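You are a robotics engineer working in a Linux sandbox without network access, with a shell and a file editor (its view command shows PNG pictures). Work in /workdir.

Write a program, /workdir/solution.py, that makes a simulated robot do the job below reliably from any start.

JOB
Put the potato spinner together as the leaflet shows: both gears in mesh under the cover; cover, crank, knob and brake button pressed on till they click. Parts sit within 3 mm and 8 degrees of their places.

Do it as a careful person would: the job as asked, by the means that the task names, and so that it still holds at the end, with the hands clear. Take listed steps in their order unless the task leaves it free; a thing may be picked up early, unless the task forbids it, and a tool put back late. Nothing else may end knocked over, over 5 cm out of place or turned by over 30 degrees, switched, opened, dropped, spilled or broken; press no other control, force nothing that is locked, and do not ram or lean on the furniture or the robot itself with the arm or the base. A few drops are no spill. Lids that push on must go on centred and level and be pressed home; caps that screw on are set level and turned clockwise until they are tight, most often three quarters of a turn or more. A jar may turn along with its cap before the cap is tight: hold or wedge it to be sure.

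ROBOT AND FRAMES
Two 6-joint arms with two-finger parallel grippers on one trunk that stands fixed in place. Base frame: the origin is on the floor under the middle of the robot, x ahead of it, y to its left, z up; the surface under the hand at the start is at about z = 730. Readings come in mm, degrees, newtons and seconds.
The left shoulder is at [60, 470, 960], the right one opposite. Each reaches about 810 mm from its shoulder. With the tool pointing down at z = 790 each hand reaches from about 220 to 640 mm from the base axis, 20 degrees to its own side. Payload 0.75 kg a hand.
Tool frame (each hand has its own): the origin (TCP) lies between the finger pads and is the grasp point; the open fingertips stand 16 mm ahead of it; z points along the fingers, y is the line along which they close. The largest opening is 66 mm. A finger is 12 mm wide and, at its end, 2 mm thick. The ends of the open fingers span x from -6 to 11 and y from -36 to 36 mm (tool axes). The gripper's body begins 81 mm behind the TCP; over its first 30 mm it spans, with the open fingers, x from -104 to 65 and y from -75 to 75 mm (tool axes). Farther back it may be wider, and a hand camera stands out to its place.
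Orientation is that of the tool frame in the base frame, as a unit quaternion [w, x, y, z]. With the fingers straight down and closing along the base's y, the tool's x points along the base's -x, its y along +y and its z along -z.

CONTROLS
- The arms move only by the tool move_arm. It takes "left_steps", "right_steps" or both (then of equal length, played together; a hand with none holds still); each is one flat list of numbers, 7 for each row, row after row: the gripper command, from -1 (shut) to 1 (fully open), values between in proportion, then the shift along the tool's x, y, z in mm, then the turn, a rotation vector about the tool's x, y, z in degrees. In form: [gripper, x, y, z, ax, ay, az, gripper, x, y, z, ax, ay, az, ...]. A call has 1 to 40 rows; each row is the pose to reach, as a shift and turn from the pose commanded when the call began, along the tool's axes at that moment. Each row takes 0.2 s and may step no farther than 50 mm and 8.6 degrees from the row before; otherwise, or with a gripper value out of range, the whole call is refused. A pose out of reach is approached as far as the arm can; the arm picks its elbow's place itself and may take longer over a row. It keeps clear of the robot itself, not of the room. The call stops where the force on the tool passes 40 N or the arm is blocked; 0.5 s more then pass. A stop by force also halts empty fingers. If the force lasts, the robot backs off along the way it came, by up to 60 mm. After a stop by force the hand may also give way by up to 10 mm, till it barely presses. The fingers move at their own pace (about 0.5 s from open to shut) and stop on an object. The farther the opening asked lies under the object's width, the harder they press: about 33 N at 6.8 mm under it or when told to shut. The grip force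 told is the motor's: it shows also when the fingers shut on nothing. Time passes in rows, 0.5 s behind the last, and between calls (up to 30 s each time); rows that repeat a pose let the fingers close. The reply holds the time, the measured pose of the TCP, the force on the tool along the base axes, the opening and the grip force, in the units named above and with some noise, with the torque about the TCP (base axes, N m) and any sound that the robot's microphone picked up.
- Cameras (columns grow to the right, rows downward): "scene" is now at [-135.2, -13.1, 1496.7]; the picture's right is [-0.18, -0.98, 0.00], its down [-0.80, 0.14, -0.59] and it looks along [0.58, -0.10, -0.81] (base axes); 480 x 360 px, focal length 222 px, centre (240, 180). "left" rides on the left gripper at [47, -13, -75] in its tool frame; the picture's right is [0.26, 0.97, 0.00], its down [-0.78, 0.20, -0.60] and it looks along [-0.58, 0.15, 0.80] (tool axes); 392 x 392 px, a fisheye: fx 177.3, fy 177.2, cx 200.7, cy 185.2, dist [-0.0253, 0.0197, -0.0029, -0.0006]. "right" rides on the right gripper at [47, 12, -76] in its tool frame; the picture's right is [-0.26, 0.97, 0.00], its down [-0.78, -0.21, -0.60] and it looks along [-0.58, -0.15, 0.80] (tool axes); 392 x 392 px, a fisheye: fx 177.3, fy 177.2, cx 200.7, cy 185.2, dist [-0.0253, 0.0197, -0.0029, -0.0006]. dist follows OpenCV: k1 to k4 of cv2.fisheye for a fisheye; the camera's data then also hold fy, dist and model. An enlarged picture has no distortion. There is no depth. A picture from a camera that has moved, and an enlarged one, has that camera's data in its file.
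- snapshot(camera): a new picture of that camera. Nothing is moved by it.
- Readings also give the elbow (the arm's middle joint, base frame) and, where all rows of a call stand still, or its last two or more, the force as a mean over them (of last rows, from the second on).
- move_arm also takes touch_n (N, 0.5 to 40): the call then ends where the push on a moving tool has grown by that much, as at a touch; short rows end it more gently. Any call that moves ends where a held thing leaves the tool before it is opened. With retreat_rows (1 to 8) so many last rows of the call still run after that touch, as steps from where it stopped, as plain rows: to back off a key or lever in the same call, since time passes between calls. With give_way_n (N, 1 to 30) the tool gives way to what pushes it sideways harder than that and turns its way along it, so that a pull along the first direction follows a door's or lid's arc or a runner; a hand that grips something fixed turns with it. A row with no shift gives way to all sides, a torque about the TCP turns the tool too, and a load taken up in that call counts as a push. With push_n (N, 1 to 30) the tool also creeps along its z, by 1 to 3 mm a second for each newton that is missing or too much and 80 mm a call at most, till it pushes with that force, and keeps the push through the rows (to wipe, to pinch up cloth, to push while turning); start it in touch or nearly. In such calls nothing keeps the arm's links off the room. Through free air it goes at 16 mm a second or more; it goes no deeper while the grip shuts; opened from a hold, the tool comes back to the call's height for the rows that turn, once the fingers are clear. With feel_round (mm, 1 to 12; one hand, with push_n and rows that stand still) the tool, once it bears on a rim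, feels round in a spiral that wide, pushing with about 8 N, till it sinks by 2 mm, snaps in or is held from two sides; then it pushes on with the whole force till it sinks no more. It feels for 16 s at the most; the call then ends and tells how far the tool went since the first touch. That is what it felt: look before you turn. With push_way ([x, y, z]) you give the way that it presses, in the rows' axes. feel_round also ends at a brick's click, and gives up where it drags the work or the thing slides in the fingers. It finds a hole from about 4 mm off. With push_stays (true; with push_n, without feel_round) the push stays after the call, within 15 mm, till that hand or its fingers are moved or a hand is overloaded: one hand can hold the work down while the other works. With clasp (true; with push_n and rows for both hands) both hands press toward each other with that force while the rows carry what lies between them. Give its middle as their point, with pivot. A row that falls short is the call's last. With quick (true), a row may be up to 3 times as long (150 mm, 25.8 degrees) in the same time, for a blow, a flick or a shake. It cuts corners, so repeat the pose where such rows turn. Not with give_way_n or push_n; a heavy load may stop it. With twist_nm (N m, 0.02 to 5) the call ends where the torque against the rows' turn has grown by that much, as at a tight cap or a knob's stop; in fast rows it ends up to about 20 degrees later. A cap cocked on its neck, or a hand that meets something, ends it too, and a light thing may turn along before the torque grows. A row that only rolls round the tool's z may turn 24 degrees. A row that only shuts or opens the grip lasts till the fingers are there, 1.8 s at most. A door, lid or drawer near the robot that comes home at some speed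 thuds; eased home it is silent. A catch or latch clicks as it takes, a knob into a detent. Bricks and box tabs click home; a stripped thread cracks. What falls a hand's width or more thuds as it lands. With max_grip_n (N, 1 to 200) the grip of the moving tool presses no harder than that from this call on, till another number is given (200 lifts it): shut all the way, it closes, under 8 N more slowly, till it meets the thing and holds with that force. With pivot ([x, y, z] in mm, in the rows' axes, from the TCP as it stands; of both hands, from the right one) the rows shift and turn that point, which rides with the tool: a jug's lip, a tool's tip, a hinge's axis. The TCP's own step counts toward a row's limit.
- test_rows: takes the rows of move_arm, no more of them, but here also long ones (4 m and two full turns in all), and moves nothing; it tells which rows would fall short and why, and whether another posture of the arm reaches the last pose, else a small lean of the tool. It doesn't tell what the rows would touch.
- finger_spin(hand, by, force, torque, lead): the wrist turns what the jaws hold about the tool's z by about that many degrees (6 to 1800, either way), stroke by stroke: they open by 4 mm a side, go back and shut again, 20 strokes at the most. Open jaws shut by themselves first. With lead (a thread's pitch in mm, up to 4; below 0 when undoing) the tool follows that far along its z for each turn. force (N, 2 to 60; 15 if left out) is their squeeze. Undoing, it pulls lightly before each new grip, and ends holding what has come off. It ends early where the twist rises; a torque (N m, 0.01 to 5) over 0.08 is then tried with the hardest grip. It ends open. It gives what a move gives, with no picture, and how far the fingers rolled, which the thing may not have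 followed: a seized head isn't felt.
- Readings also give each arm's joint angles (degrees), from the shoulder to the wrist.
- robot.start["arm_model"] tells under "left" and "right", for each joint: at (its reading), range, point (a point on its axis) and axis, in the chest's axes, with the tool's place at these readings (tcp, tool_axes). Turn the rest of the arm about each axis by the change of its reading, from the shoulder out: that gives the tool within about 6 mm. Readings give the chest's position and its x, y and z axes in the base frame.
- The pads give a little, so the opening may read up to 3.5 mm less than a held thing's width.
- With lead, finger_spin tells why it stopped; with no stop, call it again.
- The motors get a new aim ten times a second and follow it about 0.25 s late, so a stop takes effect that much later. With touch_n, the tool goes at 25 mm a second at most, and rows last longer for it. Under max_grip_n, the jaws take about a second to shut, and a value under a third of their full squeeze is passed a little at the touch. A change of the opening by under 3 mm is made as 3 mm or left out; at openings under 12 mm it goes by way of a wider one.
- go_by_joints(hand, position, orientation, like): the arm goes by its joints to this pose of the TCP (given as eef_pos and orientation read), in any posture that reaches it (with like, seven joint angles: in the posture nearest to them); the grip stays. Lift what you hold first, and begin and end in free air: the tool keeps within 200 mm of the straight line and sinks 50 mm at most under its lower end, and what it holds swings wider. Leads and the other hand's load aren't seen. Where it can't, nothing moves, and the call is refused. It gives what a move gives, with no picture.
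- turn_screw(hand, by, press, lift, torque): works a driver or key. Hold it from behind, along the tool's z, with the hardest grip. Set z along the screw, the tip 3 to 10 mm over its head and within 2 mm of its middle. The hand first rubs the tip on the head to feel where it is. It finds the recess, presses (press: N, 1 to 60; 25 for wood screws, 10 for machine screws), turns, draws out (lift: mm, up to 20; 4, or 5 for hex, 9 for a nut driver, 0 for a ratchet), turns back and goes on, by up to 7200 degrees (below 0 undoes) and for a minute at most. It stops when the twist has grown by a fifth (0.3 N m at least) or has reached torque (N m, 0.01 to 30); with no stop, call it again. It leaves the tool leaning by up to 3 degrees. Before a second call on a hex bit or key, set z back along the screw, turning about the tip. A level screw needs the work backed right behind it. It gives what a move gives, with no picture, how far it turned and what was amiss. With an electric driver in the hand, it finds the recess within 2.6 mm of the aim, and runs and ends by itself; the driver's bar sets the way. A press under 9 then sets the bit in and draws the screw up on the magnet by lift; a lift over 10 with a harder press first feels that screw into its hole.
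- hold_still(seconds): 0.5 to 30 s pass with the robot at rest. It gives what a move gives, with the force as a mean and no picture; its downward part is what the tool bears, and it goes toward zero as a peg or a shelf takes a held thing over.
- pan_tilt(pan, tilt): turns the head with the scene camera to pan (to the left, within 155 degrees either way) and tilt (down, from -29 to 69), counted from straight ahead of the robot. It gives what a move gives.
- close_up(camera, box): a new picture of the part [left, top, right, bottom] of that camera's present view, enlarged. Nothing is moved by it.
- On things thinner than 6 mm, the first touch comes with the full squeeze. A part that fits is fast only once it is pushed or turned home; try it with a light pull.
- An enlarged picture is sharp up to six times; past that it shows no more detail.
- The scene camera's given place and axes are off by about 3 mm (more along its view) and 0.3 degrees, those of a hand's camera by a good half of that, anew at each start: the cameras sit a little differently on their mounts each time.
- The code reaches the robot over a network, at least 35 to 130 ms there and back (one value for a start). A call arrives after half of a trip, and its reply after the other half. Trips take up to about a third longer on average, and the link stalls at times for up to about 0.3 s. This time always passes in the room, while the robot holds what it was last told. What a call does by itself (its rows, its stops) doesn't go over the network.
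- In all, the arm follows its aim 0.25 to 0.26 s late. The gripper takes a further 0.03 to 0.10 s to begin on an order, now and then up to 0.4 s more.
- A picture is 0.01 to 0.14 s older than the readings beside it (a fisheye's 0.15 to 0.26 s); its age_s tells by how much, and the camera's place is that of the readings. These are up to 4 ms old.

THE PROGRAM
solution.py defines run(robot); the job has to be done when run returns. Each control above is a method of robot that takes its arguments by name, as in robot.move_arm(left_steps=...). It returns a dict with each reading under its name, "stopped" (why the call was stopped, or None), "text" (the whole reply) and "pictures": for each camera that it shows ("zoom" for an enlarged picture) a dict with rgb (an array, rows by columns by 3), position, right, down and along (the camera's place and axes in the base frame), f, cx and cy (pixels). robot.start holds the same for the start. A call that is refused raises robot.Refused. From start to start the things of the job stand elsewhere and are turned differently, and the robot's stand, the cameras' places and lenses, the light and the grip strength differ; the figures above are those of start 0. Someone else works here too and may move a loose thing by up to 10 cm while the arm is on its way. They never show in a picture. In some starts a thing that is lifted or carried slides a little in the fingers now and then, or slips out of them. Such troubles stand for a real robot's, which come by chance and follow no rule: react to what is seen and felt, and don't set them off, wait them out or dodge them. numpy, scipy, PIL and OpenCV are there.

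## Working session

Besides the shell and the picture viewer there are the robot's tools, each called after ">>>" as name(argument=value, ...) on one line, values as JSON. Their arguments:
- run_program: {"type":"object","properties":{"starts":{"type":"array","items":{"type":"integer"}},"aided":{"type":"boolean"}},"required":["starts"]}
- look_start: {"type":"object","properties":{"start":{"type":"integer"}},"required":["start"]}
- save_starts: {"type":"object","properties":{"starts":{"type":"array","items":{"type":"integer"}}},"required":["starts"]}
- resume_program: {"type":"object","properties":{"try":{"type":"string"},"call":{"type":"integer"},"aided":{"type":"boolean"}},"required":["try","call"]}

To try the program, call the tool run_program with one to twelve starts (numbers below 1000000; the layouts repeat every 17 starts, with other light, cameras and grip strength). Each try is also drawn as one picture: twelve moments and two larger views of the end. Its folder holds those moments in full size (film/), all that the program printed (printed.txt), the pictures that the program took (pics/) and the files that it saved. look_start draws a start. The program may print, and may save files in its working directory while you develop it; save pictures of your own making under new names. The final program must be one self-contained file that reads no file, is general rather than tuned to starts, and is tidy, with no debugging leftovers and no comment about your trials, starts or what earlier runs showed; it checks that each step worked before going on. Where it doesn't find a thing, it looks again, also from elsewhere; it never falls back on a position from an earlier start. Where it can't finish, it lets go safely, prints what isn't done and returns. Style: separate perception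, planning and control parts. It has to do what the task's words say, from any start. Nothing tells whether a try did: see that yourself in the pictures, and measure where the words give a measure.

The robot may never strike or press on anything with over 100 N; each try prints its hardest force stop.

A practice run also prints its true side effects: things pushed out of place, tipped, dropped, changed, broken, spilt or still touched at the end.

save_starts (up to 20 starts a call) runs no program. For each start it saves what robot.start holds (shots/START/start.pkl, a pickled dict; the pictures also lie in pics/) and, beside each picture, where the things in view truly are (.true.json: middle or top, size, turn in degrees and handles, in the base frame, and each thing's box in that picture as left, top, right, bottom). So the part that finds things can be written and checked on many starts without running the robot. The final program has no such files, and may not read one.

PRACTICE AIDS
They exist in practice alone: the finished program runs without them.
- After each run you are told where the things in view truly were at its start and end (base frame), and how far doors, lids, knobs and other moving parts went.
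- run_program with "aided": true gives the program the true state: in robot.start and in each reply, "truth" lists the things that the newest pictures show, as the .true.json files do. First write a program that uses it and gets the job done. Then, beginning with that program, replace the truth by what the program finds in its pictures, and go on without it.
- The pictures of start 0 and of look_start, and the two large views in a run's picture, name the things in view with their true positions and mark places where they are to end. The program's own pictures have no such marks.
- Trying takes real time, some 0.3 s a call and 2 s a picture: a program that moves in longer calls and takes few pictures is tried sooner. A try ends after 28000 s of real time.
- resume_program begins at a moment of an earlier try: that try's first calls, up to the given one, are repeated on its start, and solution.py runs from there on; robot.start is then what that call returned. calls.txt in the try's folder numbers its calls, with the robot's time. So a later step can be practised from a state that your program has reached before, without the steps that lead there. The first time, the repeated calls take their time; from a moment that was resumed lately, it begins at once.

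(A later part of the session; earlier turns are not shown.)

>>> run_program(starts=[102,103,104,105,106,107,108,109,110,111,112,113], aided=true)

```text
start 102: the program ran to its end; ended at 1217 s after 986 calls; force stops 0; side effects: none; picture: runs/033_start102/film.png
truly, at the start (base frame, mm): spinner bowl middle [490.0, 43.0, 777.0], turned -91.0 degrees; spinner basket middle [523.0, 249.0, 782.0], turned 83.0 degrees; spinner lid middle [472.0, -266.0, 749.0], turned -7.0 degrees; small gear middle [261.0, -9.0, 738.0], turned 25.0 degrees; large gear middle [300.0, 86.0, 747.0], turned -168.0 degrees; gear cover middle [292.0, 228.0, 742.0], turned 146.0 degrees; spinner crank middle [327.0, -10.0, 744.0], turned 74.0 degrees; crank knob middle [297.0, -224.0, 743.0], turned 121.0 degrees; brake button middle [309.0, -133.0, 742.0], turned -158.0 degrees; yellow silk gerbera middle [445.0, -512.0, 759.0], turned 106.0 degrees; yellow silk gerbera middle [335.0, -512.0, 759.0], turned 106.0 degrees; wooden flower rest middle [390.0, -542.0, 746.0], turned -90.0 degrees; spinner leaflet middle [730.0, -78.0, 863.0], turned -95.0 degrees
truly, at the end (base frame, mm): spinner bowl middle [435.0, -39.0, 777.0], turned -170.0 degrees; spinner basket middle [435.0, -39.0, 793.0], turned 98.0 degrees; spinner lid middle [436.0, -40.0, 835.0], turned 98.0 degrees; large gear middle [430.0, 6.0, 849.0], turned -174.0 degrees; gear cover middle [432.0, -10.0, 841.0], turned 99.0 degrees; spinner crank middle [427.0, 27.0, 868.0], turned 96.0 degrees; crank knob middle [424.0, 53.0, 882.0], turned -69.0 degrees; brake button middle [499.0, -43.0, 841.0], turned -120.0 degrees; yellow silk gerbera middle [335.0, -512.0, 759.0], turned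 106.0 degrees; wooden flower rest middle [390.0, -542.0, 746.0], turned -90.0 degrees; yellow silk gerbera middle [445.0, -512.0, 759.0], turned 106.0 degrees; yellow silk gerbera middle [280.0, -572.0, 759.0], turned -74.0 degrees; yellow silk gerbera middle [390.0, -572.0, 759.0], turned -74.0 degrees; yellow silk gerbera middle [500.0, -572.0, 759.0], turned -74.0 degrees; marble foot middle [400.0, -785.0, 745.0], turned 0.0 degrees
Setback: the crank is not where it was.
The spinner is together.

start 103: the program ran to its end; ended at 1369 s after 1046 calls; force stops 0; side effects: none; picture: runs/033_start103/film.png
truly, at the start (base frame, mm): spinner bowl middle [471.0, 127.0, 777.0], turned -173.0 degrees; spinner basket middle [466.0, 387.0, 782.0], turned -101.0 degrees; spinner lid middle [415.0, -139.0, 749.0], turned 107.0 degrees; small gear middle [221.0, 50.0, 738.0], turned 173.0 degrees; large gear middle [269.0, 260.0, 747.0], turned 61.0 degrees; gear cover middle [247.0, 430.0, 742.0], turned -96.0 degrees; spinner crank middle [254.0, -166.0, 744.0], turned 90.0 degrees; crank knob middle [282.0, 84.0, 743.0], turned -81.0 degrees; brake button middle [236.0, -77.0, 742.0], turned 115.0 degrees; yellow silk gerbera middle [335.0, -362.0, 759.0], turned 106.0 degrees; yellow silk gerbera middle [445.0, -362.0, 759.0], turned 106.0 degrees
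truly, at the end (base frame, mm): spinner bowl middle [329.0, 65.0, 777.0], turned 103.0 degrees; spinner basket middle [329.0, 65.0, 793.0], turned -140.0 degrees; spinner lid middle [328.0, 65.0, 835.0], turned 41.0 degrees; gear cover middle [351.0, 85.0, 841.0], turned 41.0 degrees; spinner crank middle [379.0, 108.0, 868.0], turned 40.0 degrees; crank knob middle [399.0, 125.0, 882.0], turned -104.0 degrees; brake button middle [359.0, 10.0, 841.0], turned -8.0 degrees; yellow silk gerbera middle [280.0, -422.0, 759.0], turned -74.0 degrees; yellow silk gerbera middle [390.0, -422.0, 759.0], turned -74.0 degrees; wooden flower rest middle [390.0, -392.0, 746.0], turned -90.0 degrees; yellow silk gerbera middle [500.0, -422.0, 759.0], turned -74.0 degrees; yellow silk gerbera middle [335.0, -362.0, 759.0], turned 106.0 degrees; marble foot middle [400.0, -635.0, 745.0], turned 0.0 degrees; yellow silk gerbera middle [445.0, -362.0, 759.0], turned 106.0 degrees; glass flower tube middle [330.0, -778.0, 785.0], turned -90.0 degrees; glass flower tube middle [270.0, -778.0, 785.0], turned -90.0 degrees
The spinner is together.

start 104: the program ran to its end; ended at 1180 s after 918 calls; force stops 0; side effects: none; picture: runs/033_start104/film.png
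truly, at the start (base frame, mm): spinner bowl middle [487.0, 12.0, 777.0], turned 0.0 degrees; spinner basket middle [461.0, 254.0, 782.0], turned -123.0 degrees; spinner lid middle [505.0, -208.0, 749.0], turned -89.0 degrees; small gear middle [247.0, 311.0, 738.0], turned -74.0 degrees; large gear middle [286.0, 47.0, 747.0], turned -72.0 degrees; gear cover middle [273.0, 198.0, 742.0], turned -80.0 degrees; spinner crank middle [350.0, -137.0, 744.0], turned -7.0 degrees; crank knob middle [271.0, -62.0, 743.0], turned 61.0 degrees; brake button middle [311.0, -398.0, 742.0], turned 68.0 degrees; yellow silk gerbera middle [335.0, -512.0, 759.0], turned 106.0 degrees; yellow silk gerbera middle [445.0, -512.0, 759.0], turned 106.0 degrees; wooden flower rest middle [390.0, -542.0, 746.0], turned -90.0 degrees; spinner leaflet middle [720.0, 21.0, 863.0], turned -88.0 degrees; yellow silk gerbera middle [390.0, -572.0, 759.0], turned -74.0 degrees
truly, at the end (base frame, mm): spinner bowl middle [461.0, 7.0, 777.0], turned -33.0 degrees; spinner basket middle [461.0, 7.0, 793.0], turned -87.0 degrees; spinner lid middle [463.0, 7.0, 835.0], turned 90.0 degrees; large gear middle [463.0, 53.0, 849.0], turned 0.0 degrees; gear cover middle [464.0, 37.0, 841.0], turned 93.0 degrees; spinner crank middle [463.0, 74.0, 868.0], turned 90.0 degrees; crank knob middle [463.0, 100.0, 882.0], turned -129.0 degrees; brake button middle [525.0, -5.0, 841.0], turned -172.0 degrees; yellow silk gerbera middle [335.0, -512.0, 759.0], turned 106.0 degrees; yellow silk gerbera middle [445.0, -512.0, 759.0], turned 106.0 degrees; wooden flower rest middle [390.0, -542.0, 746.0], turned -90.0 degrees; yellow silk gerbera middle [280.0, -572.0, 759.0], turned -74.0 degrees;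 yellow silk gerbera middle [390.0, -572.0, 759.0], turned -74.0 degrees; yellow silk gerbera middle [500.0, -572.0, 759.0], turned -74.0 degrees; marble foot middle [400.0, -785.0, 745.0], turned 0.0 degrees
Setback: the crank is not where it was.
The spinner is together.

start 105: the program ran to its end; ended at 1356 s after 1085 calls; force stops 0; side effects: none; picture: runs/033_start105/film.png
truly, at the start (base frame, mm): spinner bowl middle [452.0, 112.0, 777.0], turned 102.0 degrees; spinner basket middle [487.0, 378.0, 782.0], turned 125.0 degrees; spinner lid middle [462.0, -144.0, 749.0], turned -96.0 degrees; small gear middle [247.0, -98.0, 738.0], turned -44.0 degrees; large gear middle [273.0, 96.0, 747.0], turned 93.0 degrees; gear cover middle [231.0, 267.0, 742.0], turned 86.0 degrees; spinner crank middle [310.0, -76.0, 744.0], turned 109.0 degrees; crank knob middle [321.0, -231.0, 743.0], turned -9.0 degrees; brake button middle [305.0, 246.0, 742.0], turned 177.0 degrees; yellow silk gerbera middle [335.0, -412.0, 759.0], turned 106.0 degrees; spinner leaflet middle [715.0, 68.0, 863.0], turned -91.0 degrees; yellow silk gerbera middle [445.0, -412.0, 759.0], turned 106.0 degrees
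truly, at the end (base frame, mm): spinner bowl middle [348.0, 49.0, 777.0], turned 92.0 degrees; spinner basket middle [348.0, 48.0, 793.0], turned 161.0 degrees; spinner lid middle [348.0, 48.0, 835.0], turned 69.0 degrees; gear cover middle [359.0, 76.0, 841.0], turned 70.0 degrees; spinner crank middle [373.0, 111.0, 868.0], turned 68.0 degrees; crank knob middle [382.0, 134.0, 882.0], turned -162.0 degrees; brake button middle [402.0, 15.0, 841.0], turned -63.0 degrees; yellow silk gerbera middle [280.0, -472.0, 759.0], turned -74.0 degrees; yellow silk gerbera middle [390.0, -472.0, 759.0], turned -74.0 degrees; wooden flower rest middle [390.0, -442.0, 746.0], turned -90.0 degrees; yellow silk gerbera middle [335.0, -412.0, 759.0], turned 106.0 degrees; yellow silk gerbera middle [500.0, -472.0, 759.0], turned -74.0 degrees; yellow silk gerbera middle [446.0, -414.0, 759.0], turned 104.0 degrees; marble foot middle [400.0, -685.0, 745.0], turned 0.0 degrees; glass flower tube middle [330.0, -828.0, 785.0], turned -90.0 degrees; glass flower tube middle [270.0, -828.0, 785.0], turned -90.0 degrees
Setback: the fingers do not get round the crank.
The spinner is together.

start 106: the program ran to its end; ended at 1199 s after 935 calls; force stops 0; side effects: none; picture: runs/033_start106/film.png
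truly, at the start (base frame, mm): spinner bowl middle [449.0, -75.0, 777.0], turned -64.0 degrees; spinner basket middle [463.0, 185.0, 782.0], turned -162.0 degrees; spinner lid middle [435.0, -322.0, 749.0], turned 178.0 degrees; small gear middle [273.0, -161.0, 738.0], turned 72.0 degrees; large gear middle [269.0, 7.0, 747.0], turned -157.0 degrees; gear cover middle [271.0, 213.0, 742.0], turned 167.0 degrees; spinner crank middle [287.0, -270.0, 744.0], turned 127.0 degrees; crank knob middle [243.0, -68.0, 743.0], turned 174.0 degrees; brake button middle [270.0, -347.0, 742.0], turned 46.0 degrees; yellow silk gerbera middle [335.0, -562.0, 759.0], turned 106.0 degrees; yellow silk gerbera middle [445.0, -562.0, 759.0], turned 106.0 degrees; wooden flower rest middle [390.0, -592.0, 746.0], turned -90.0 degrees; yellow silk gerbera middle [390.0, -622.0, 759.0], turned -74.0 degrees; yellow silk gerbera middle [280.0, -622.0, 759.0], turned -74.0 degrees; yellow silk gerbera middle [500.0, -622.0, 759.0], turned -74.0 degrees; spinner leaflet middle [705.0, -9.0, 863.0], turned -91.0 degrees
truly, at the end (base frame, mm): spinner bowl middle [405.0, -21.0, 777.0], turned -55.0 degrees; spinner basket middle [406.0, -21.0, 793.0], turned -69.0 degrees; spinner lid middle [406.0, -20.0, 835.0], turned -69.0 degrees; large gear middle [422.0, -63.0, 849.0], turned 110.0 degrees; gear cover middle [417.0, -48.0, 841.0], turned -70.0 degrees; spinner crank middle [429.0, -83.0, 868.0], turned -71.0 degrees; crank knob middle [438.0, -107.0, 882.0], turned 166.0 degrees; brake button middle [344.0, -31.0, 841.0], turned -77.0 degrees; yellow silk gerbera middle [335.0, -562.0, 759.0], turned 106.0 degrees; yellow silk gerbera middle [445.0, -562.0, 759.0], turned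 106.0 degrees; wooden flower rest middle [390.0, -592.0, 746.0], turned -90.0 degrees; yellow silk gerbera middle [280.0, -622.0, 759.0], turned -74.0 degrees; yellow silk gerbera middle [390.0, -622.0, 759.0], turned -74.0 degrees; yellow silk gerbera middle [500.0, -622.0, 759.0], turned -74.0 degrees
The spinner is together.

start 107: the program ran to its end; ended at 1452 s after 1168 calls; force stops 0; side effects: none; picture: runs/033_start107/film.png
truly, at the start (base frame, mm): spinner bowl middle [596.0, 103.0, 777.0], turned -89.0 degrees; spinner basket middle [615.0, 367.0, 782.0], turned -10.0 degrees; spinner lid middle [654.0, -156.0, 749.0], turned -90.0 degrees; small gear middle [414.0, -150.0, 738.0], turned 76.0 degrees; large gear middle [406.0, 105.0, 747.0], turned 157.0 degrees; gear cover middle [454.0, 336.0, 742.0], turned 100.0 degrees; spinner crank middle [490.0, -65.0, 744.0], turned -153.0 degrees; crank knob middle [510.0, -258.0, 743.0], turned -93.0 degrees; brake button middle [497.0, -162.0, 742.0], turned -177.0 degrees; yellow silk gerbera middle [485.0, -412.0, 759.0], turned 106.0 degrees; yellow silk gerbera middle [595.0, -412.0, 759.0], turned 106.0 degrees
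truly, at the end (base frame, mm): spinner bowl middle [438.0, 2.0, 777.0], turned -138.0 degrees; spinner basket middle [439.0, 2.0, 793.0], turned -70.0 degrees; spinner lid middle [440.0, 2.0, 835.0], turned -81.0 degrees; gear cover middle [445.0, -27.0, 841.0], turned -83.0 degrees; spinner crank middle [449.0, -64.0, 868.0], turned -83.0 degrees; crank knob middle [452.0, -90.0, 882.0], turned -54.0 degrees; brake button middle [376.0, 4.0, 841.0], turned 80.0 degrees; yellow silk gerbera middle [430.0, -472.0, 759.0], turned -74.0 degrees; yellow silk gerbera middle [485.0, -412.0, 759.0], turned 106.0 degrees; yellow silk gerbera middle [540.0, -472.0, 759.0], turned -74.0 degrees; wooden flower rest middle [540.0, -442.0, 746.0], turned -90.0 degrees; yellow silk gerbera middle [595.0, -412.0, 759.0], turned 106.0 degrees; marble foot middle [550.0, -685.0, 745.0], turned 0.0 degrees; yellow silk gerbera middle [650.0, -472.0, 759.0], turned -74.0 degrees; glass flower tube middle [420.0, -828.0, 785.0], turned -90.0 degrees; glass flower tube middle [480.0, -828.0, 785.0], turned -90.0 degrees
Setback: the crank has fallen out of the fingers.
Setback: the crank has fallen out of the fingers.
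Setback: the lid is not where it was.
Setback: the lid is not where it was.
Setback: the crank has fallen out of the fingers.
The spinner is together.

start 108: the program ran to its end; ended at 1154 s after 927 calls; force stops 0; side effects: none; picture: runs/033_start108/film.png
truly, at the start (base frame, mm): spinner bowl middle [489.0, 73.0, 777.0], turned -88.0 degrees; spinner basket middle [503.0, 301.0, 782.0], turned -119.0 degrees; spinner lid middle [490.0, -191.0, 749.0], turned 1.0 degrees; small gear middle [346.0, 8.0, 738.0], turned 3.0 degrees; large gear middle [340.0, 145.0, 747.0], turned 82.0 degrees; gear cover middle [312.0, 270.0, 742.0], turned -73.0 degrees; spinner crank middle [339.0, -58.0, 744.0], turned 152.0 degrees; crank knob middle [342.0, -184.0, 743.0], turned -58.0 degrees; brake button middle [310.0, -270.0, 742.0], turned 133.0 degrees; yellow silk gerbera middle [385.0, -412.0, 759.0], turned 106.0 degrees; yellow silk gerbera middle [495.0, -412.0, 759.0], turned 106.0 degrees; wooden flower rest middle [440.0, -442.0, 746.0], turned -90.0 degrees
truly, at the end (base frame, mm): spinner bowl middle [347.0, -19.0, 777.0], turned -94.0 degrees; spinner basket middle [347.0, -20.0, 793.0], turned 167.0 degrees; spinner lid middle [347.0, -20.0, 835.0], turned 77.0 degrees; gear cover middle [355.0, 9.0, 841.0], turned 78.0 degrees; spinner crank middle [363.0, 46.0, 868.0], turned 77.0 degrees; crank knob middle [369.0, 71.0, 882.0], turned -101.0 degrees; brake button middle [405.0, -46.0, 841.0], turned 86.0 degrees; yellow silk gerbera middle [330.0, -472.0, 759.0], turned -74.0 degrees; yellow silk gerbera middle [440.0, -472.0, 759.0], turned -74.0 degrees; yellow silk gerbera middle [385.0, -412.0, 759.0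], turned 106.0 degrees; wooden flower rest middle [440.0, -442.0, 746.0], turned -90.0 degrees; yellow silk gerbera middle [495.0, -412.0, 759.0], turned 106.0 degrees; yellow silk gerbera middle [550.0, -472.0, 759.0], turned -74.0 degrees; marble foot middle [450.0, -685.0, 745.0], turned 0.0 degrees; glass flower tube middle [320.0, -828.0, 785.0], turned -90.0 degrees; glass flower tube middle [380.0, -828.0, 785.0], turned -90.0 degrees
The spinner is together.

start 109: the program ran to its end; ended at 1372 s after 1071 calls; force stops 0; side effects: none; picture: runs/033_start109/film.png
truly, at the start (base frame, mm): spinner bowl middle [578.0, 76.0, 777.0], turned -86.0 degrees; spinner basket middle [573.0, 362.0, 782.0], turned -93.0 degrees; spinner lid middle [540.0, -177.0, 749.0], turned -168.0 degrees; small gear middle [569.0, 219.0, 738.0], turned 133.0 degrees; large gear middle [422.0, 133.0, 747.0], turned -178.0 degrees; gear cover middle [374.0, 268.0, 742.0], turned 130.0 degrees; spinner crank middle [334.0, -143.0, 744.0], turned -52.0 degrees; crank knob middle [348.0, 55.0, 743.0], turned -95.0 degrees; brake button middle [304.0, 166.0, 742.0], turned 21.0 degrees; yellow silk gerbera middle [435.0, -412.0, 759.0], turned 106.0 degrees; yellow silk gerbera middle [545.0, -412.0, 759.0], turned 106.0 degrees; wooden flower rest middle [490.0, -442.0, 746.0], turned -90.0 degrees
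truly, at the end (base frame, mm): spinner bowl middle [391.0, 25.0, 777.0], turned -172.0 degrees; spinner basket middle [391.0, 25.0, 793.0], turned -29.0 degrees; spinner lid middle [392.0, 25.0, 835.0], turned -118.0 degrees; gear cover middle [378.0, -2.0, 841.0], turned -119.0 degrees; spinner crank middle [361.0, -35.0, 868.0], turned -116.0 degrees; crank knob middle [350.0, -58.0, 882.0], turned 179.0 degrees; brake button middle [343.0, 65.0, 841.0], turned -25.0 degrees; yellow silk gerbera middle [380.0, -472.0, 759.0], turned -74.0 degrees; yellow silk gerbera middle [490.0, -472.0, 759.0], turned -74.0 degrees; yellow silk gerbera middle [435.0, -412.0, 759.0], turned 106.0 degrees; wooden flower rest middle [490.0, -442.0, 746.0], turned -90.0 degrees; yellow silk gerbera middle [545.0, -412.0, 759.0], turned 106.0 degrees; marble foot middle [500.0, -685.0, 745.0], turned 0.0 degrees; yellow silk gerbera middle [600.0, -472.0, 759.0], turned -74.0 degrees; glass flower tube middle [370.0, -828.0, 785.0], turned -90.0 degrees; glass flower tube middle [430.0, -828.0, 785.0], turned -90.0 degrees
Setback: the lid sits askew in the fingers.
The spinner is together.

start 110: the program ran to its end; ended at 1123 s after 908 calls; force stops 0; side effects: none; picture: runs/033_start110/film.png
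truly, at the start (base frame, mm): spinner bowl middle [505.0, 115.0, 777.0], turned -104.0 degrees; spinner basket middle [520.0, 369.0, 782.0], turned 6.0 degrees; spinner lid middle [596.0, -163.0, 749.0], turned -88.0 degrees; small gear middle [273.0, 110.0, 738.0], turned -77.0 degrees; large gear middle [304.0, 196.0, 747.0], turned -96.0 degrees; gear cover middle [324.0, 307.0, 742.0], turned 87.0 degrees; spinner crank middle [412.0, -183.0, 744.0], turned -66.0 degrees; crank knob middle [428.0, -37.0, 743.0], turned -75.0 degrees; brake button middle [298.0, 29.0, 742.0], turned 136.0 degrees; yellow silk gerbera middle [385.0, -412.0, 759.0], turned 106.0 degrees; yellow silk gerbera middle [495.0, -412.0, 759.0], turned 106.0 degrees; wooden flower rest middle [440.0, -442.0, 746.0], turned -90.0 degrees
truly, at the end (base frame, mm): spinner bowl middle [443.0, 0.0, 777.0], turned -97.0 degrees; spinner basket middle [444.0, 0.0, 793.0], turned 20.0 degrees; spinner lid middle [444.0, 1.0, 835.0], turned -69.0 degrees; large gear middle [460.0, -42.0, 849.0], turned 22.0 degrees; gear cover middle [455.0, -27.0, 841.0], turned -73.0 degrees; spinner crank middle [468.0, -62.0, 868.0], turned -68.0 degrees; crank knob middle [478.0, -86.0, 882.0], turned -75.0 degrees; brake button middle [381.0, -10.0, 841.0], turned -132.0 degrees; yellow silk gerbera middle [330.0, -472.0, 759.0], turned -74.0 degrees; yellow silk gerbera middle [440.0, -472.0, 759.0], turned -74.0 degrees; yellow silk gerbera middle [385.0, -412.0, 759.0], turned 106.0 degrees; wooden flower rest middle [440.0, -442.0, 746.0], turned -90.0 degrees; yellow silk gerbera middle [495.0, -412.0, 759.0], turned 106.0 degrees; yellow silk gerbera middle [550.0, -472.0, 759.0], turned -74.0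 degrees; marble foot middle [450.0, -685.0, 745.0], turned 0.0 degrees; glass flower tube middle [320.0, -828.0, 785.0], turned -90.0 degrees
The spinner is together.

start 111: the program ran to its end; ended at 1308 s after 1021 calls; force stops 0; side effects: none; picture: runs/033_start111/film.png
truly, at the start (base frame, mm): spinner bowl middle [507.0, 53.0, 777.0], turned -19.0 degrees; spinner basket middle [542.0, 286.0, 782.0], turned -88.0 degrees; spinner lid middle [531.0, -196.0, 749.0], turned -91.0 degrees; small gear middle [314.0, -341.0, 738.0], turned -12.0 degrees; large gear middle [313.0, 159.0, 747.0], turned -49.0 degrees; gear cover middle [321.0, 302.0, 742.0], turned -151.0 degrees; spinner crank middle [340.0, -154.0, 744.0], turned -105.0 degrees; crank knob middle [348.0, 42.0, 743.0], turned 100.0 degrees; brake button middle [362.0, -277.0, 742.0], turned -96.0 degrees; yellow silk gerbera middle [385.0, -462.0, 759.0], turned 106.0 degrees; yellow silk gerbera middle [495.0, -462.0, 759.0], turned 106.0 degrees; wooden flower rest middle [440.0, -492.0, 746.0], turned -90.0 degrees
truly, at the end (base frame, mm): spinner bowl middle [417.0, 2.0, 777.0], turned -108.0 degrees; spinner basket middle [418.0, 2.0, 793.0], turned 177.0 degrees; spinner lid middle [418.0, 2.0, 835.0], turned -3.0 degrees; gear cover middle [448.0, -1.0, 841.0], turned 2.0 degrees; spinner crank middle [485.0, -3.0, 868.0], turned -4.0 degrees; crank knob middle [511.0, -5.0, 882.0], turned 104.0 degrees; brake button middle [402.0, -59.0, 841.0], turned 67.0 degrees; yellow silk gerbera middle [334.0, -522.0, 758.0], turned -171.0 degrees; yellow silk gerbera middle [385.0, -462.0, 759.0], turned 106.0 degrees; yellow silk gerbera middle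 [440.0, -522.0, 759.0], turned -74.0 degrees; wooden flower rest middle [440.0, -492.0, 746.0], turned -90.0 degrees; yellow silk gerbera middle [495.0, -462.0, 759.0], turned 106.0 degrees; yellow silk gerbera middle [550.0, -522.0, 759.0], turned -74.0 degrees; marble foot middle [450.0, -735.0, 745.0], turned 0.0 degrees
Setback: the small gear is not where it was.
The spinner is together.

start 112: the program ran to its end; ended at 1443 s after 1095 calls; force stops 0; side effects: none; picture: runs/033_start112/film.png
truly, at the start (base frame, mm): spinner bowl middle [586.0, 109.0, 777.0], turned 85.0 degrees; spinner basket middle [566.0, 357.0, 782.0], turned 178.0 degrees; spinner lid middle [540.0, -123.0, 749.0], turned 93.0 degrees; small gear middle [342.0, -143.0, 738.0], turned -140.0 degrees; large gear middle [421.0, 238.0, 747.0], turned -109.0 degrees; gear cover middle [373.0, 374.0, 742.0], turned 136.0 degrees; spinner crank middle [438.0, 92.0, 744.0], turned -71.0 degrees; crank knob middle [379.0, 87.0, 743.0], turned 53.0 degrees; brake button middle [381.0, 19.0, 742.0], turned 7.0 degrees; yellow silk gerbera middle [435.0, -412.0, 759.0], turned 106.0 degrees; yellow silk gerbera middle [545.0, -412.0, 759.0], turned 106.0 degrees
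truly, at the end (base frame, mm): spinner bowl middle [381.0, 17.0, 777.0], turned -18.0 degrees; spinner basket middle [382.0, 16.0, 793.0], turned 39.0 degrees; spinner lid middle [382.0, 16.0, 835.0], turned 129.0 degrees; gear cover middle [363.0, 39.0, 841.0], turned 130.0 degrees; spinner crank middle [340.0, 69.0, 868.0], turned 128.0 degrees; crank knob middle [325.0, 89.0, 882.0], turned -106.0 degrees; brake button middle [438.0, 46.0, 841.0], turned -27.0 degrees; yellow silk gerbera middle [380.0, -472.0, 759.0], turned -74.0 degrees; yellow silk gerbera middle [490.0, -472.0, 759.0], turned -74.0 degrees; yellow silk gerbera middle [435.0, -412.0, 759.0], turned 106.0 degrees; wooden flower rest middle [490.0, -442.0, 746.0], turned -90.0 degrees; yellow silk gerbera middle [545.0, -412.0, 759.0], turned 106.0 degrees; marble foot middle [500.0, -685.0, 745.0], turned 0.0 degrees; yellow silk gerbera middle [600.0, -472.0, 759.0], turned -74.0 degrees; glass flower tube middle [370.0, -828.0, 785.0], turned -90.0 degrees; glass flower tube middle [430.0, -828.0, 785.0], turned -90.0 degrees
Setback: the large gear is not where it was.
Setback: the crank has fallen out of the fingers.
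The spinner is together.

start 113: the program ran to its end; ended at 1467 s after 1067 calls; force stops 0; side effects: none; picture: runs/033_start113/film.png
truly, at the start (base frame, mm): spinner bowl middle [473.0, 71.0, 777.0], turned -92.0 degrees; spinner basket middle [515.0, 314.0, 782.0], turned -133.0 degrees; spinner lid middle [473.0, -141.0, 749.0], turned -92.0 degrees; small gear middle [321.0, -181.0, 738.0], turned 8.0 degrees; large gear middle [313.0, 114.0, 747.0], turned 143.0 degrees; gear cover middle [305.0, 332.0, 742.0], turned -44.0 degrees; spinner crank middle [298.0, -54.0, 744.0], turned 154.0 degrees; crank knob middle [328.0, -241.0, 743.0], turned 8.0 degrees; brake button middle [544.0, -338.0, 742.0], turned -100.0 degrees; yellow silk gerbera middle [385.0, -462.0, 759.0], turned 106.0 degrees; yellow silk gerbera middle [495.0, -462.0, 759.0], turned 106.0 degrees; wooden flower rest middle [440.0, -492.0, 746.0], turned -90.0 degrees
truly, at the end (base frame, mm): spinner bowl middle [353.0, 89.0, 777.0], turned -114.0 degrees; spinner basket middle [353.0, 89.0, 793.0], turned -168.0 degrees; spinner lid middle [352.0, 89.0, 835.0], turned 12.0 degrees; gear cover middle [382.0, 95.0, 841.0], turned 13.0 degrees; spinner crank middle [419.0, 102.0, 868.0], turned 10.0 degrees; crank knob middle [445.0, 107.0, 881.0], turned -86.0 degrees; yellow silk gerbera middle [330.0, -522.0, 759.0], turned -74.0 degrees; yellow silk gerbera middle [385.0, -462.0, 759.0], turned 106.0 degrees; yellow silk gerbera middle [440.0, -522.0, 759.0], turned -74.0 degrees; wooden flower rest middle [440.0, -492.0, 746.0], turned -90.0 degrees; yellow silk gerbera middle [495.0, -462.0, 759.0], turned 106.0 degrees; yellow silk gerbera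 middle [550.0, -522.0, 759.0], turned -74.0 degrees; marble foot middle [450.0, -735.0, 745.0], turned 0.0 degrees
Setback: the bowl has slipped in the fingers.
Setback: the crank cannot be made out.
Setback: the crank cannot be made out.
Setback: the crank cannot be made out.
Setback: the crank cannot be made out.
Setback: the crank cannot be made out.
Setback: the crank cannot be made out.
Giving up: the crank cannot be made out.
Not done: the brake button is not on.
```

```bash
cd /workdir; cat dev/lg.sh; grep -n "" runs/033_start113/out.txt | grep -v "^[0-9]*:      \. " | tail -60 | cut -c1-260
```

```text
#!/bin/bash
# lg.sh RUN [from to]: the log, in short or between two calls
f=$(ls -d /workdir/runs/$1|tail -1)/out.txt
if [ -z "$2" ]; then grep -E '^(MOVE|SETBACK|SITE|END|POKE|Trace|  File|\w+Error)|INSERTED|REVIEW|STRAIGHTEN|stirred|   !|MISSING' $f | sed -E 's/ \|\| .*//; s/(REVIEW [a-z ]+\[[^]]*\]).*/\1/; s/^(END [0-9]+ t [0-9]+ cpu [0-9]+).*/\1/; s/tilt/t/g; s/ +/ /g' | cut -c1-170
else awk -v a=$2 -v b=$3 '{n=$1; if($1=="."||$1=="!"||$1=="SETBACK")n=$2; if(n~/^[0-9]+$/)c=n+0; if(c>=a&&c<=b)print}' $f | grep -v "${4:-^      ->\|   OFF}" | sed -E 's/tilt/t/g; s/ +/ /g' | cut -c1-${W:-200}; fi
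428:912 r held knob v132 score 0.82 n 471 [ 318.5 -132.   766.3] tilt [ 28.2 -49.5] yaw 125.6 d [-0.5 -0.   0.6  0.  -0.  -0.5] gap 25.4
429:916 r held knob v133 score 0.85 n 474 [444.8 103.  931.3] tilt [-2.6 -1.3] yaw -95.6 d [-0.3 -0.2 -0.4  1.9 -2.3  0. ] gap 25.4
430:925 r sight lid v134 score 0.77 n 159 share 0.30 [354.3  93.4 827.9] tilt [-0.6 -0.7] yaw 11.3 d [ 0.7  0.4 -1.5  0.4 -0.5  0.3]
431:      -> [354.1  93.5 828.1] tilt [-0.5 -0.6] yaw 11.2 err [-0.3 -0.4 -0.   2.  -0.7  2.7 -1.1  0.7  3.3 -0.1  0.   0. ]
432:926 r held knob v135 score 0.83 n 477 [441.8 108.1 890.8] tilt [0.3 0.5] yaw -95.5 d [-0.  -0.1 -0.3  0.   0.  -0. ] gap 25.4
450:943 r held knob v136 score 0.84 n 479 [447.4 113.3 868.3] tilt [-0.1 -0.6] yaw -95.8 d [ 0.1 -0.4 -0.  -0.3  0.1 -0. ] gap 25.4
451:   INSERTED knob [ 3.5  3.7  1.8  0.6 -0.1 -0.1]
452:956 r sight lid v137 score 0.78 n 198 share 0.83 [356.9  90.3 827.8] tilt [ 1.6 -0.4] yaw 14.9 d [ 2.8 -3.2 -0.3 -0.2  2.   3.7]
453:      -> [357.1  90.7 827.8] tilt [ 1.5 -0.4] yaw 14.9 err [-0.3 -0.3 -0.2  2.  -0.6  2.7 -1.1  1.   3.1 -0.1  0.   0. ]
454:957 r sight crank v138 score 0.75 n 252 share 0.70 [400.9 101.6 854.2] tilt [2.1 0.6] yaw 13.4 d [-1.1 -0.7  2.3 -0.8  1.   0.2]
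455:958 r sight lid v139 score 0.67 n 266 share 1.00 [357.   90.6 828.6] tilt [ 2.  -0.4] yaw 14.9 d [-0.1 -0.1  0.8 -0.   0.5  0. ]
456:959 r sight knob v140 score 0.80 n 353 share 1.00 [447.1 112.6 865.9] tilt [1.6 0.3] yaw 13.4 d [-0.  -0.3  2.8 -0.2  1.1  0. ]
457:   REVIEW knob [-0.  -0.3  2.8 -0.2  1.1  0. ] bowl [353, 89] y-114 t0 z730 | basket [354, 90] y-168 t0 z741 | lid [355, 89] y13 t0 z816 | small gear [354, 90] y104 t0 z832 | large gear [400, 99] y-166 t2 z831 | cover [384, 96] y13 t0 z829 | crank [421, 10
458:962 LOOK v141 t 1280 cpu 73
459:POKE knob left 0.12806481454236257
460:964 l sight lid v142 score 0.68 n 397 share 1.00 [358.1  86.4 827.1] tilt [ 0.7 -0.6] yaw 13.5 d [ 1.1 -4.3 -1.9  0.6  0.7 -1.4]
461:      -> [358.2  86.1 827.2] tilt [ 0.7 -0.6] yaw 13.6 err [ 0.6  0.4 -0.4 -1.6 -0.5 -3.9  0.6 -1.4  0.9 -0.  -0.  -0. ]
462:965 l sight crank v143 score 0.69 n 550 share 1.00 [402.6  98.4 857.5] tilt [ 3.2 -0.2] yaw 13.0 d [-0.4  1.8  5.5 -0.1  2.9  0.9]
475:POKE knob left 0.12792435102560132
476:993 l sight lid v144 score 0.71 n 384 share 1.00 [355.1  86.  828.2] tilt [ 1.1 -0.5] yaw 11.9 d [-3.2 -0.1 -0.8  0.5  1.1 -1.7]
477:      -> [355.1  85.9 828.3] tilt [ 1.1 -0.5] yaw 11.9 err [ 0.6  0.4 -0.4 -1.7 -0.5 -3.9  0.6 -1.4  1.  -0.1 -0.1 -0. ]
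478:994 l sight crank v145 score 0.76 n 523 share 1.00 [399.8  96.4 856.7] tilt [ 3.1 -0.1] yaw 10.6 d [-0.6  1.3  4.  -0.2  2.4 -0.7]
488:   ! 1011 l [449.  99. 915.] F [ 6.  4. 17.] heard: snap
490:1020 LOOK v146 t 1350 cpu 76
491:1023 l sight lid v147 score 0.62 n 545 share 0.93 [355.9  86.2 828.7] tilt [ 0.1 -0.2] yaw 11.9 d [ 0.7  0.3 -0.3  0.2  0.1  0. ]
492:      -> [355.9  86.1 828.7] tilt [ 0.1 -0.1] yaw 12.0 err [ 0.6  0.4 -0.4 -1.7 -0.5 -3.9  0.6 -1.5  1.1 -0.1 -0.1 -0. ]
493:1024 l sight crank v148 score 0.36 n 707 share 1.00 [401.4  95.8 855.4] tilt [0.3 0.7] yaw 11.0 d [ 0.6  0.3  1.5 -0.6  0.7  0.3]
494:1025 l sight crank v149 score 0.47 n 396 share 1.00 [401.8  95.8 855.1] tilt [-0.1  0.8] yaw 11.1 d [ 1.1  0.2  1.2 -0.7  0.2  0.5]
495:SETBACK 1025 the crank cannot be made out || bowl [353, 89] y-114 t0 z730 | basket [353, 89] y-168 t1 z740 | lid [352, 89] y12 t0 z816 | small gear [353, 89] y104 t0 z832 | large gear [397, 98] y-170 t4 z831 | cover [382, 95] y13 t0 z829 | crank [419, 102]
496:1028 LOOK v150 t 1370 cpu 78
497:1031 l sight lid v151 score 0.62 n 547 share 0.92 [355.9  86.1 828.7] tilt [ 0.1 -0.2] yaw 11.9 d [ 0.  -0.1 -0.   0.   0.  -0. ]
498:      -> [356.   86.  828.7] tilt [ 0.1 -0.2] yaw 12.0 err [ 0.6  0.4 -0.4 -1.7 -0.5 -3.9  0.6 -1.5  1.1 -0.1 -0.1 -0. ]
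499:1032 l sight crank v152 score 0.36 n 718 share 1.00 [402.   95.6 855.6] tilt [0.3 1.3] yaw 10.9 d [ 1.2  0.2  1.7 -1.2  0.6  0.3]
500:1033 l sight crank v153 score 0.45 n 401 share 1.00 [401.3  95.5 854.4] tilt [0.4 0.5] yaw 10.9 d [ 0.5  0.1  0.5 -0.4  0.8  0.3]
501:SETBACK 1033 the crank cannot be made out || bowl [353, 89] y-114 t0 z730 | basket [353, 89] y-168 t1 z740 | lid [352, 89] y12 t0 z816 | small gear [353, 89] y104 t0 z832 | large gear [397, 98] y-170 t4 z831 | cover [382, 95] y13 t0 z829 | crank [419, 102]
502:1036 LOOK v154 t 1389 cpu 80
503:1039 l sight lid v155 score 0.62 n 549 share 0.92 [355.9  85.9 829. ] tilt [ 0.1 -0.2] yaw 12.0 d [-0.1 -0.1  0.3 -0.   0.   0.1]
504:      -> [355.9  85.9 829. ] tilt [ 0.1 -0.1] yaw 12.0 err [ 0.6  0.4 -0.4 -1.7 -0.5 -3.9  0.6 -1.5  1.1 -0.1 -0.1 -0. ]
505:1040 l sight crank v156 score 0.36 n 717 share 1.00 [401.4  95.6 855.4] tilt [0.4 0.5] yaw 11.0 d [ 0.7  0.3  1.3 -0.4  0.7  0.3]
506:1041 l sight crank v157 score 0.47 n 401 share 1.00 [401.5  95.5 854.8] tilt [0.2 0.7] yaw 10.9 d [ 0.7  0.1  0.6 -0.6  0.5  0.2]
507:SETBACK 1041 the crank cannot be made out || bowl [353, 89] y-114 t0 z730 | basket [353, 89] y-168 t1 z740 | lid [352, 89] y12 t0 z816 | small gear [353, 89] y104 t0 z832 | large gear [397, 98] y-170 t4 z831 | cover [382, 95] y13 t0 z829 | crank [419, 102]
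508:1044 LOOK v158 t 1409 cpu 82
509:1047 l sight lid v159 score 0.62 n 544 share 0.92 [355.8  86.2 828.6] tilt [ 0.1 -0.2] yaw 12.0 d [-0.1  0.4 -0.3  0.1 -0.  -0. ]
510:      -> [355.9  86.2 828.7] tilt [ 0.1 -0.2] yaw 12.0 err [ 0.6  0.4 -0.4 -1.7 -0.5 -3.9  0.6 -1.6  1.1 -0.1 -0.1 -0. ]
511:1048 l sight crank v160 score 0.36 n 717 share 1.00 [401.6  95.7 855.6] tilt [0.2 0.8] yaw 11.0 d [ 1.   0.1  1.8 -0.7  0.5  0.4]
512:1049 l sight crank v161 score 0.46 n 404 share 1.00 [401.1  95.6 854.9] tilt [0.3 0.1] yaw 11.2 d [ 0.4 -0.1  1.   0.   0.6  0.5]
513:SETBACK 1049 the crank cannot be made out || bowl [353, 89] y-114 t0 z730 | basket [353, 89] y-168 t1 z740 | lid [352, 89] y12 t0 z816 | small gear [353, 89] y104 t0 z832 | large gear [397, 98] y-170 t4 z831 | cover [382, 95] y13 t0 z829 | crank [419, 102]
514:1052 LOOK v162 t 1428 cpu 84
515:1055 l sight lid v163 score 0.62 n 550 share 0.92 [355.9  86.  829. ] tilt [-0.  -0.2] yaw 12.1 d [ 0.  -0.2  0.3 -0.  -0.1  0.1]
516:      -> [355.9  85.9 829. ] tilt [-0.  -0.1] yaw 12.1 err [ 0.6  0.4 -0.4 -1.7 -0.5 -3.9  0.6 -1.6  1.1 -0.1 -0.1 -0. ]
517:1056 l sight crank v164 score 0.47 n 724 share 1.00 [404.   96.4 855.3] tilt [1.7 0.7] yaw 9.1 d [ 3.3  0.9  1.1 -0.6  2.1 -1.6]
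518:1057 l sight crank v165 score 0.48 n 364 share 1.00 [401.5  95.6 854.8] tilt [1.5 0.4] yaw 174.5 d [  0.9   0.1   0.6   1.5   1.1 163.8]
519:SETBACK 1057 the crank cannot be made out || bowl [353, 89] y-114 t0 z730 | basket [353, 89] y-168 t1 z740 | lid [352, 89] y12 t0 z816 | small gear [353, 89] y104 t0 z832 | large gear [397, 98] y-170 t4 z831 | cover [382, 95] y13 t0 z829 | crank [419, 102]
520:1060 LOOK v166 t 1448 cpu 87
521:1063 l sight lid v167 score 0.63 n 549 share 0.92 [355.9  86.1 828.9] tilt [ 0.1 -0.1] yaw 12.0 d [ 0.   0.2 -0.1 -0.1  0.1 -0.1]
522:      -> [355.9  86.1 828.9] tilt [ 0.1 -0.1] yaw 12.0 err [ 0.6  0.4 -0.4 -1.7 -0.5 -3.9  0.6 -1.6  1.1 -0.1 -0.1 -0. ]
523:1064 l sight crank v168 score 0.35 n 720 share 1.00 [401.6  95.8 855.7] tilt [0.2 0.8] yaw 11.0 d [ 0.9  0.2  1.7 -0.6  0.5  0.3]
524:1065 l sight crank v169 score 0.46 n 403 share 1.00 [401.5  95.8 855. ] tilt [0.  0.6] yaw 10.9 d [ 0.7  0.2  0.9 -0.4  0.3  0.3]
525:SETBACK 1065 the crank cannot be made out || bowl [353, 89] y-114 t0 z730 | basket [353, 89] y-168 t1 z740 | lid [352, 89] y12 t0 z816 | small gear [353, 89] y104 t0 z832 | large gear [397, 98] y-170 t4 z831 | cover [382, 95] y13 t0 z829 | crank [419, 102]
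526:END 1067 t 1467 cpu 89 MB 318 bowl [353, 89] y-114 t0 z730 | basket [353, 89] y-168 t1 z740 | lid [352, 89] y12 t0 z816 | small gear [353, 89] y104 t0 z832 | large gear [397, 98] y-170 t4 z831 | cover [382, 95] y13 t0 z829 | crank [419, 102] y10 t4 z852 | 
```

```bash
cd /workdir; python dev/st.py 033; grep -h STRAIGHTEN runs/033_*/out.txt | cut -c1-200
```

```text
basket       n 12 fail 0 score [7.1 7.5] held dz -0.2+-0.5 dxy max 4.0 ins z 0.2+-0.7 rev z 1.2+-0.6 down z [-0.6  0.3  2.5] xy 1.6
     gate [0.2 0.8 0.9 1.  1.4 2.  2.  2.4 2.8 3.1 3.3 4.2]
lid          n 12 fail 0 score [5.7 7.3] held dz -0.3+-2.2 dxy max 2.9 ins z -1.2+-1.8 rev z -1.5+-0.9 down z [-0.8  0.   2.9] xy 1.2
     gate [0.2 0.2 0.3 0.5 0.5 0.6 0.6 0.8 1.  1.3 1.5 1.9]
small gear   n 13 fail 1 score [7.1 7.6] held dz 0.1+-0.5 dxy max 3.3 ins z 2.7+-0.4 rev z 3.3+-0.4 down z [-0.7  0.1  1. ] xy 1.4
     gate [0.3 0.4 0.5 0.5 0.5 0.6 0.6 0.8 1.2 1.7 1.8 1.9]
large gear   n 12 fail 0 score [7.4 7.6] held dz 0.2+-0.4 dxy max 2.9 ins z 1.1+-0.4 rev z 1.6+-0.5 down z [-0.7  0.5  1.9] xy 1.7
     gate [0.  0.  0.3 0.3 0.5 0.6 0.6 0.8 0.9 1.2 1.5 1.8]
cover        n 12 fail 0 score [6.8 7.6] held dz 0.2+-0.3 dxy max 4.4 ins z 1.8+-0.5 rev z 1.0+-0.6 down z [-0.7 -0.2  1.8] xy 1.3
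     gate [0.2 0.2 0.2 0.3 0.6 0.6 0.6 0.7 0.9 0.9 1.  1.8]
crank        n 12 fail 0 score [6.4 7.6] held dz 0.5+-0.4 dxy max 5.1 ins z 2.5+-0.4 rev z 2.4+-0.6 down z [-9.2  0.1  4.1] xy 3.4
     gate [0.  0.2 0.3 0.4 0.6 0.6 0.7 0.8 0.8 0.9 1.3 1.8]
knob         n 12 fail 0 score [7.2 8.1] held dz 0.9+-0.8 dxy max 3.3 ins z 0.9+-0.7 rev z 2.4+-1.0 down z [-0.8  0.1  2.1] xy 1.2
     gate [0.3 0.3 0.4 0.4 0.4 0.4 0.6 0.7 0.9 1.7 2.1 2.5]
brake button n 11 fail 0 score [6. 7.] held dz -0.0+-0.7 dxy max 3.2 ins z 1.7+-0.8 rev z 1.9+-0.7 down z [-0.7  0.4  1.7] xy 1.5
     gate [0.  0.1 0.1 0.4 0.5 0.6 0.6 0.7 1.  1.3 1.4]
STRAIGHTEN left -1.7 lid [435, -41] y98 t0 z816 | crank [427, 26] y96 t2 z852
STRAIGHTEN left -1.3 lid [327, 64] y41 t0 z816 | crank [379, 108] y39 t2 z852
STRAIGHTEN left -7.9 lid [462, 6] y89 t0 z816 | crank [466, 73] y81 t2 z852
STRAIGHTEN left -0.1 lid [462, 6] y89 t0 z816 | crank [463, 73] y89 t2 z852
STRAIGHTEN left -0.8 lid [348, 48] y70 t0 z816 | crank [372, 111] y68 t2 z852
STRAIGHTEN right 4.6 lid [405, -19] y-69 t0 z816 | crank [430, -81] y-65 t2 z852
STRAIGHTEN right -0.5 lid [405, -19] y-69 t0 z816 | crank [428, -82] y-71 t2 z852
STRAIGHTEN right -7.1 lid [439, 3] y-81 t0 z816 | crank [447, -64] y-87 t2 z852
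STRAIGHTEN right -1.8 lid [439, 3] y-81 t0 z816 | crank [449, -64] y-84 t2 z852
STRAIGHTEN left 0.3 lid [347, -21] y77 t0 z816 | crank [363, 45] y77 t2 z852
STRAIGHTEN right 4.1 lid [392, 26] y-118 t0 z816 | crank [362, -34] y-113 t2 z852
STRAIGHTEN right 2.0 lid [392, 26] y-118 t0 z816 | crank [361, -34] y-116 t2 z852
STRAIGHTEN right 1.9 lid [443, 1] y-69 t0 z816 | crank [468, -62] y-67 t2 z852
STRAIGHTEN left -1.1 lid [418, 2] y-3 t0 z816 | crank [485, -2] y-4 t2 z852
STRAIGHTEN left -2.5 lid [382, 15] y130 t0 z816 | crank [340, 68] y128 t2 z852
STRAIGHTEN left -1.1 lid [382, 16] y130 t0 z816 | crank [339, 68] y128 t2 z852
```

```bash
cd /workdir/dev; cat vs.py; python vs.py 033_start113 145 147 148 149 164 165; sed -n 462,490p ../runs/033_start113/out.txt | cut -c1-200; tail -1 ../runs/033_start113/out.txt
```

```text
from dbg import *
import glob
d=sorted(glob.glob('/workdir/runs/%s'%sys.argv[1]))[-1];ids=[]
for a in sys.argv[2:]:
    ids+=list(range(int(a.split('-')[0]),int(a.split('-')[-1])+1))
ims=[np.array(Image.open(f)) for f in ['%s/v%03d.jpg'%(d,i) for i in ids] if glob.glob(f)]
if len(ims)>6: ims=[cv2.resize(i,None,fx=.75,fy=.75,interpolation=cv2.INTER_AREA) for i in ims]
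tile(ims,'/workdir/pics/a.png',4 if len(ims)>6 else min(3,len(ims)))
965 l sight crank v143 score 0.69 n 550 share 1.00 [402.6  98.4 857.5] tilt [ 3.2 -0.2] yaw 13.0 d [-0.4  1.8  5.5 -0.1  2.9  0.9]
      . 974 [ 0.  -1.  -8.4 -0.4 -0.4 -0. ] F [-5.  5.  1.] b -4
      . 975 [-2.1  0.7 -7.9  0.1  0.1 -0.1] F [ 1. -1.  3.] b -2
      . 976 [-1.8  0.  -4.7 -0.   0.1 -0.1] F [ 3. -3.  2.] b -2
      . 977 [-1.  -0.4 -1.3 -0.1  0.  -0.1] F [ 4. -2.  2.] b -2
      . 978 [-1.4 -0.2 -1.   0.   0.2 -0.1] F [ 5. -3.  4.] b -0
      . 979 [-2.7  0.8 -0.6  0.3  0.6 -0.3] F [ 6. -4.  7.] b 2
      . 980 [-0.9  1.8 -0.3  0.9  0.5 -0.4] F [ 8. -5. 10.] b 6
      . 981 [ 1.8  2.3 -0.5  1.1 -0.1 -0.6] F [ 6. -1. 11.] b 7
      . 982 [ 4.1  3.9 -0.6  1.4 -0.8 -0.7] F [ 9. -1. 14.] b 10
      . 983 [ 4.9  4.3 -0.6  1.7 -1.  -0.8] F [ 8.  2. 17.] b 13
      . 984 [ 5.9  4.9 -1.   2.1 -1.5 -1.1] F [ 7.  6. 20.] b 15
      . 985 [ 6.3  5.2 -1.2  2.3 -1.7 -1.1] F [12.  4. 23.] b 19
POKE knob left 0.12792435102560132
993 l sight lid v144 score 0.71 n 384 share 1.00 [355.1  86.  828.2] tilt [ 1.1 -0.5] yaw 11.9 d [-3.2 -0.1 -0.8  0.5  1.1 -1.7]
      -> [355.1  85.9 828.3] tilt [ 1.1 -0.5] yaw 11.9 err [ 0.6  0.4 -0.4 -1.7 -0.5 -3.9  0.6 -1.4  1.  -0.1 -0.1 -0. ]
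994 l sight crank v145 score 0.76 n 523 share 1.00 [399.8  96.4 856.7] tilt [ 3.1 -0.1] yaw 10.6 d [-0.6  1.3  4.  -0.2  2.4 -0.7]
      . 1002 [-0.2  0.6 -8.7  0.2  0.4  0.1] F [ 2. -1.  3.] b -2
      . 1003 [-0.4  0.5 -6.8  0.2  0.4  0.1] F [ 1. -2.  4.] b -0
      . 1004 [-0.3  0.4 -4.7  0.2  0.4  0. ] F [ 1. -0.  2.] b -2
      . 1005 [-0.2  0.3 -1.7  0.2  0.3  0. ] F [ 1. -0.  3.] b -1
      . 1006 [-0.9  0.9 -0.8  0.3  0.6  0. ] F [ 2. -0.  5.] b 1
      . 1007 [-0.5  0.1 -0.2  0.5  0.8  0. ] F [-1.  1.  7.] b 3
      . 1008 [ 0.6  1.4 -0.4  0.7  0.1 -0.2] F [-2.  4.  8.] b 4
      . 1009 [ 1.7  2.2 -0.2  0.8 -0.4 -0.4] F [-1.  6. 11.] b 7
      . 1010 [ 2.1  2.8 -0.3  1.3 -1.  -0.7] F [ 3.  5. 14.] b 10
   ! 1011 l [449.  99. 915.] F [ 6.  4. 17.] heard: snap
      . 1011 [ 2.3  3.2  0.1  1.6 -1.4 -1.1] F [ 6.  4. 17.] b 13
1020 LOOK v146 t 1350 cpu 76
END 1067 t 1467 cpu 89 MB 318 bowl [353, 89] y-114 t0 z730 | basket [353, 89] y-168 t1 z740 | lid [352, 89] y12 t0 z816 | small gear [353, 89] y104 t0 z832 | large gear [397, 98] y-170 t4 z831 | cover [382, 95] y13 t0 z829 | crank [419, 102] y10 t4 z852 | knob [445, 107] y-86 t4 z863 | brake button [544, -338] y-100 t0 z730
```

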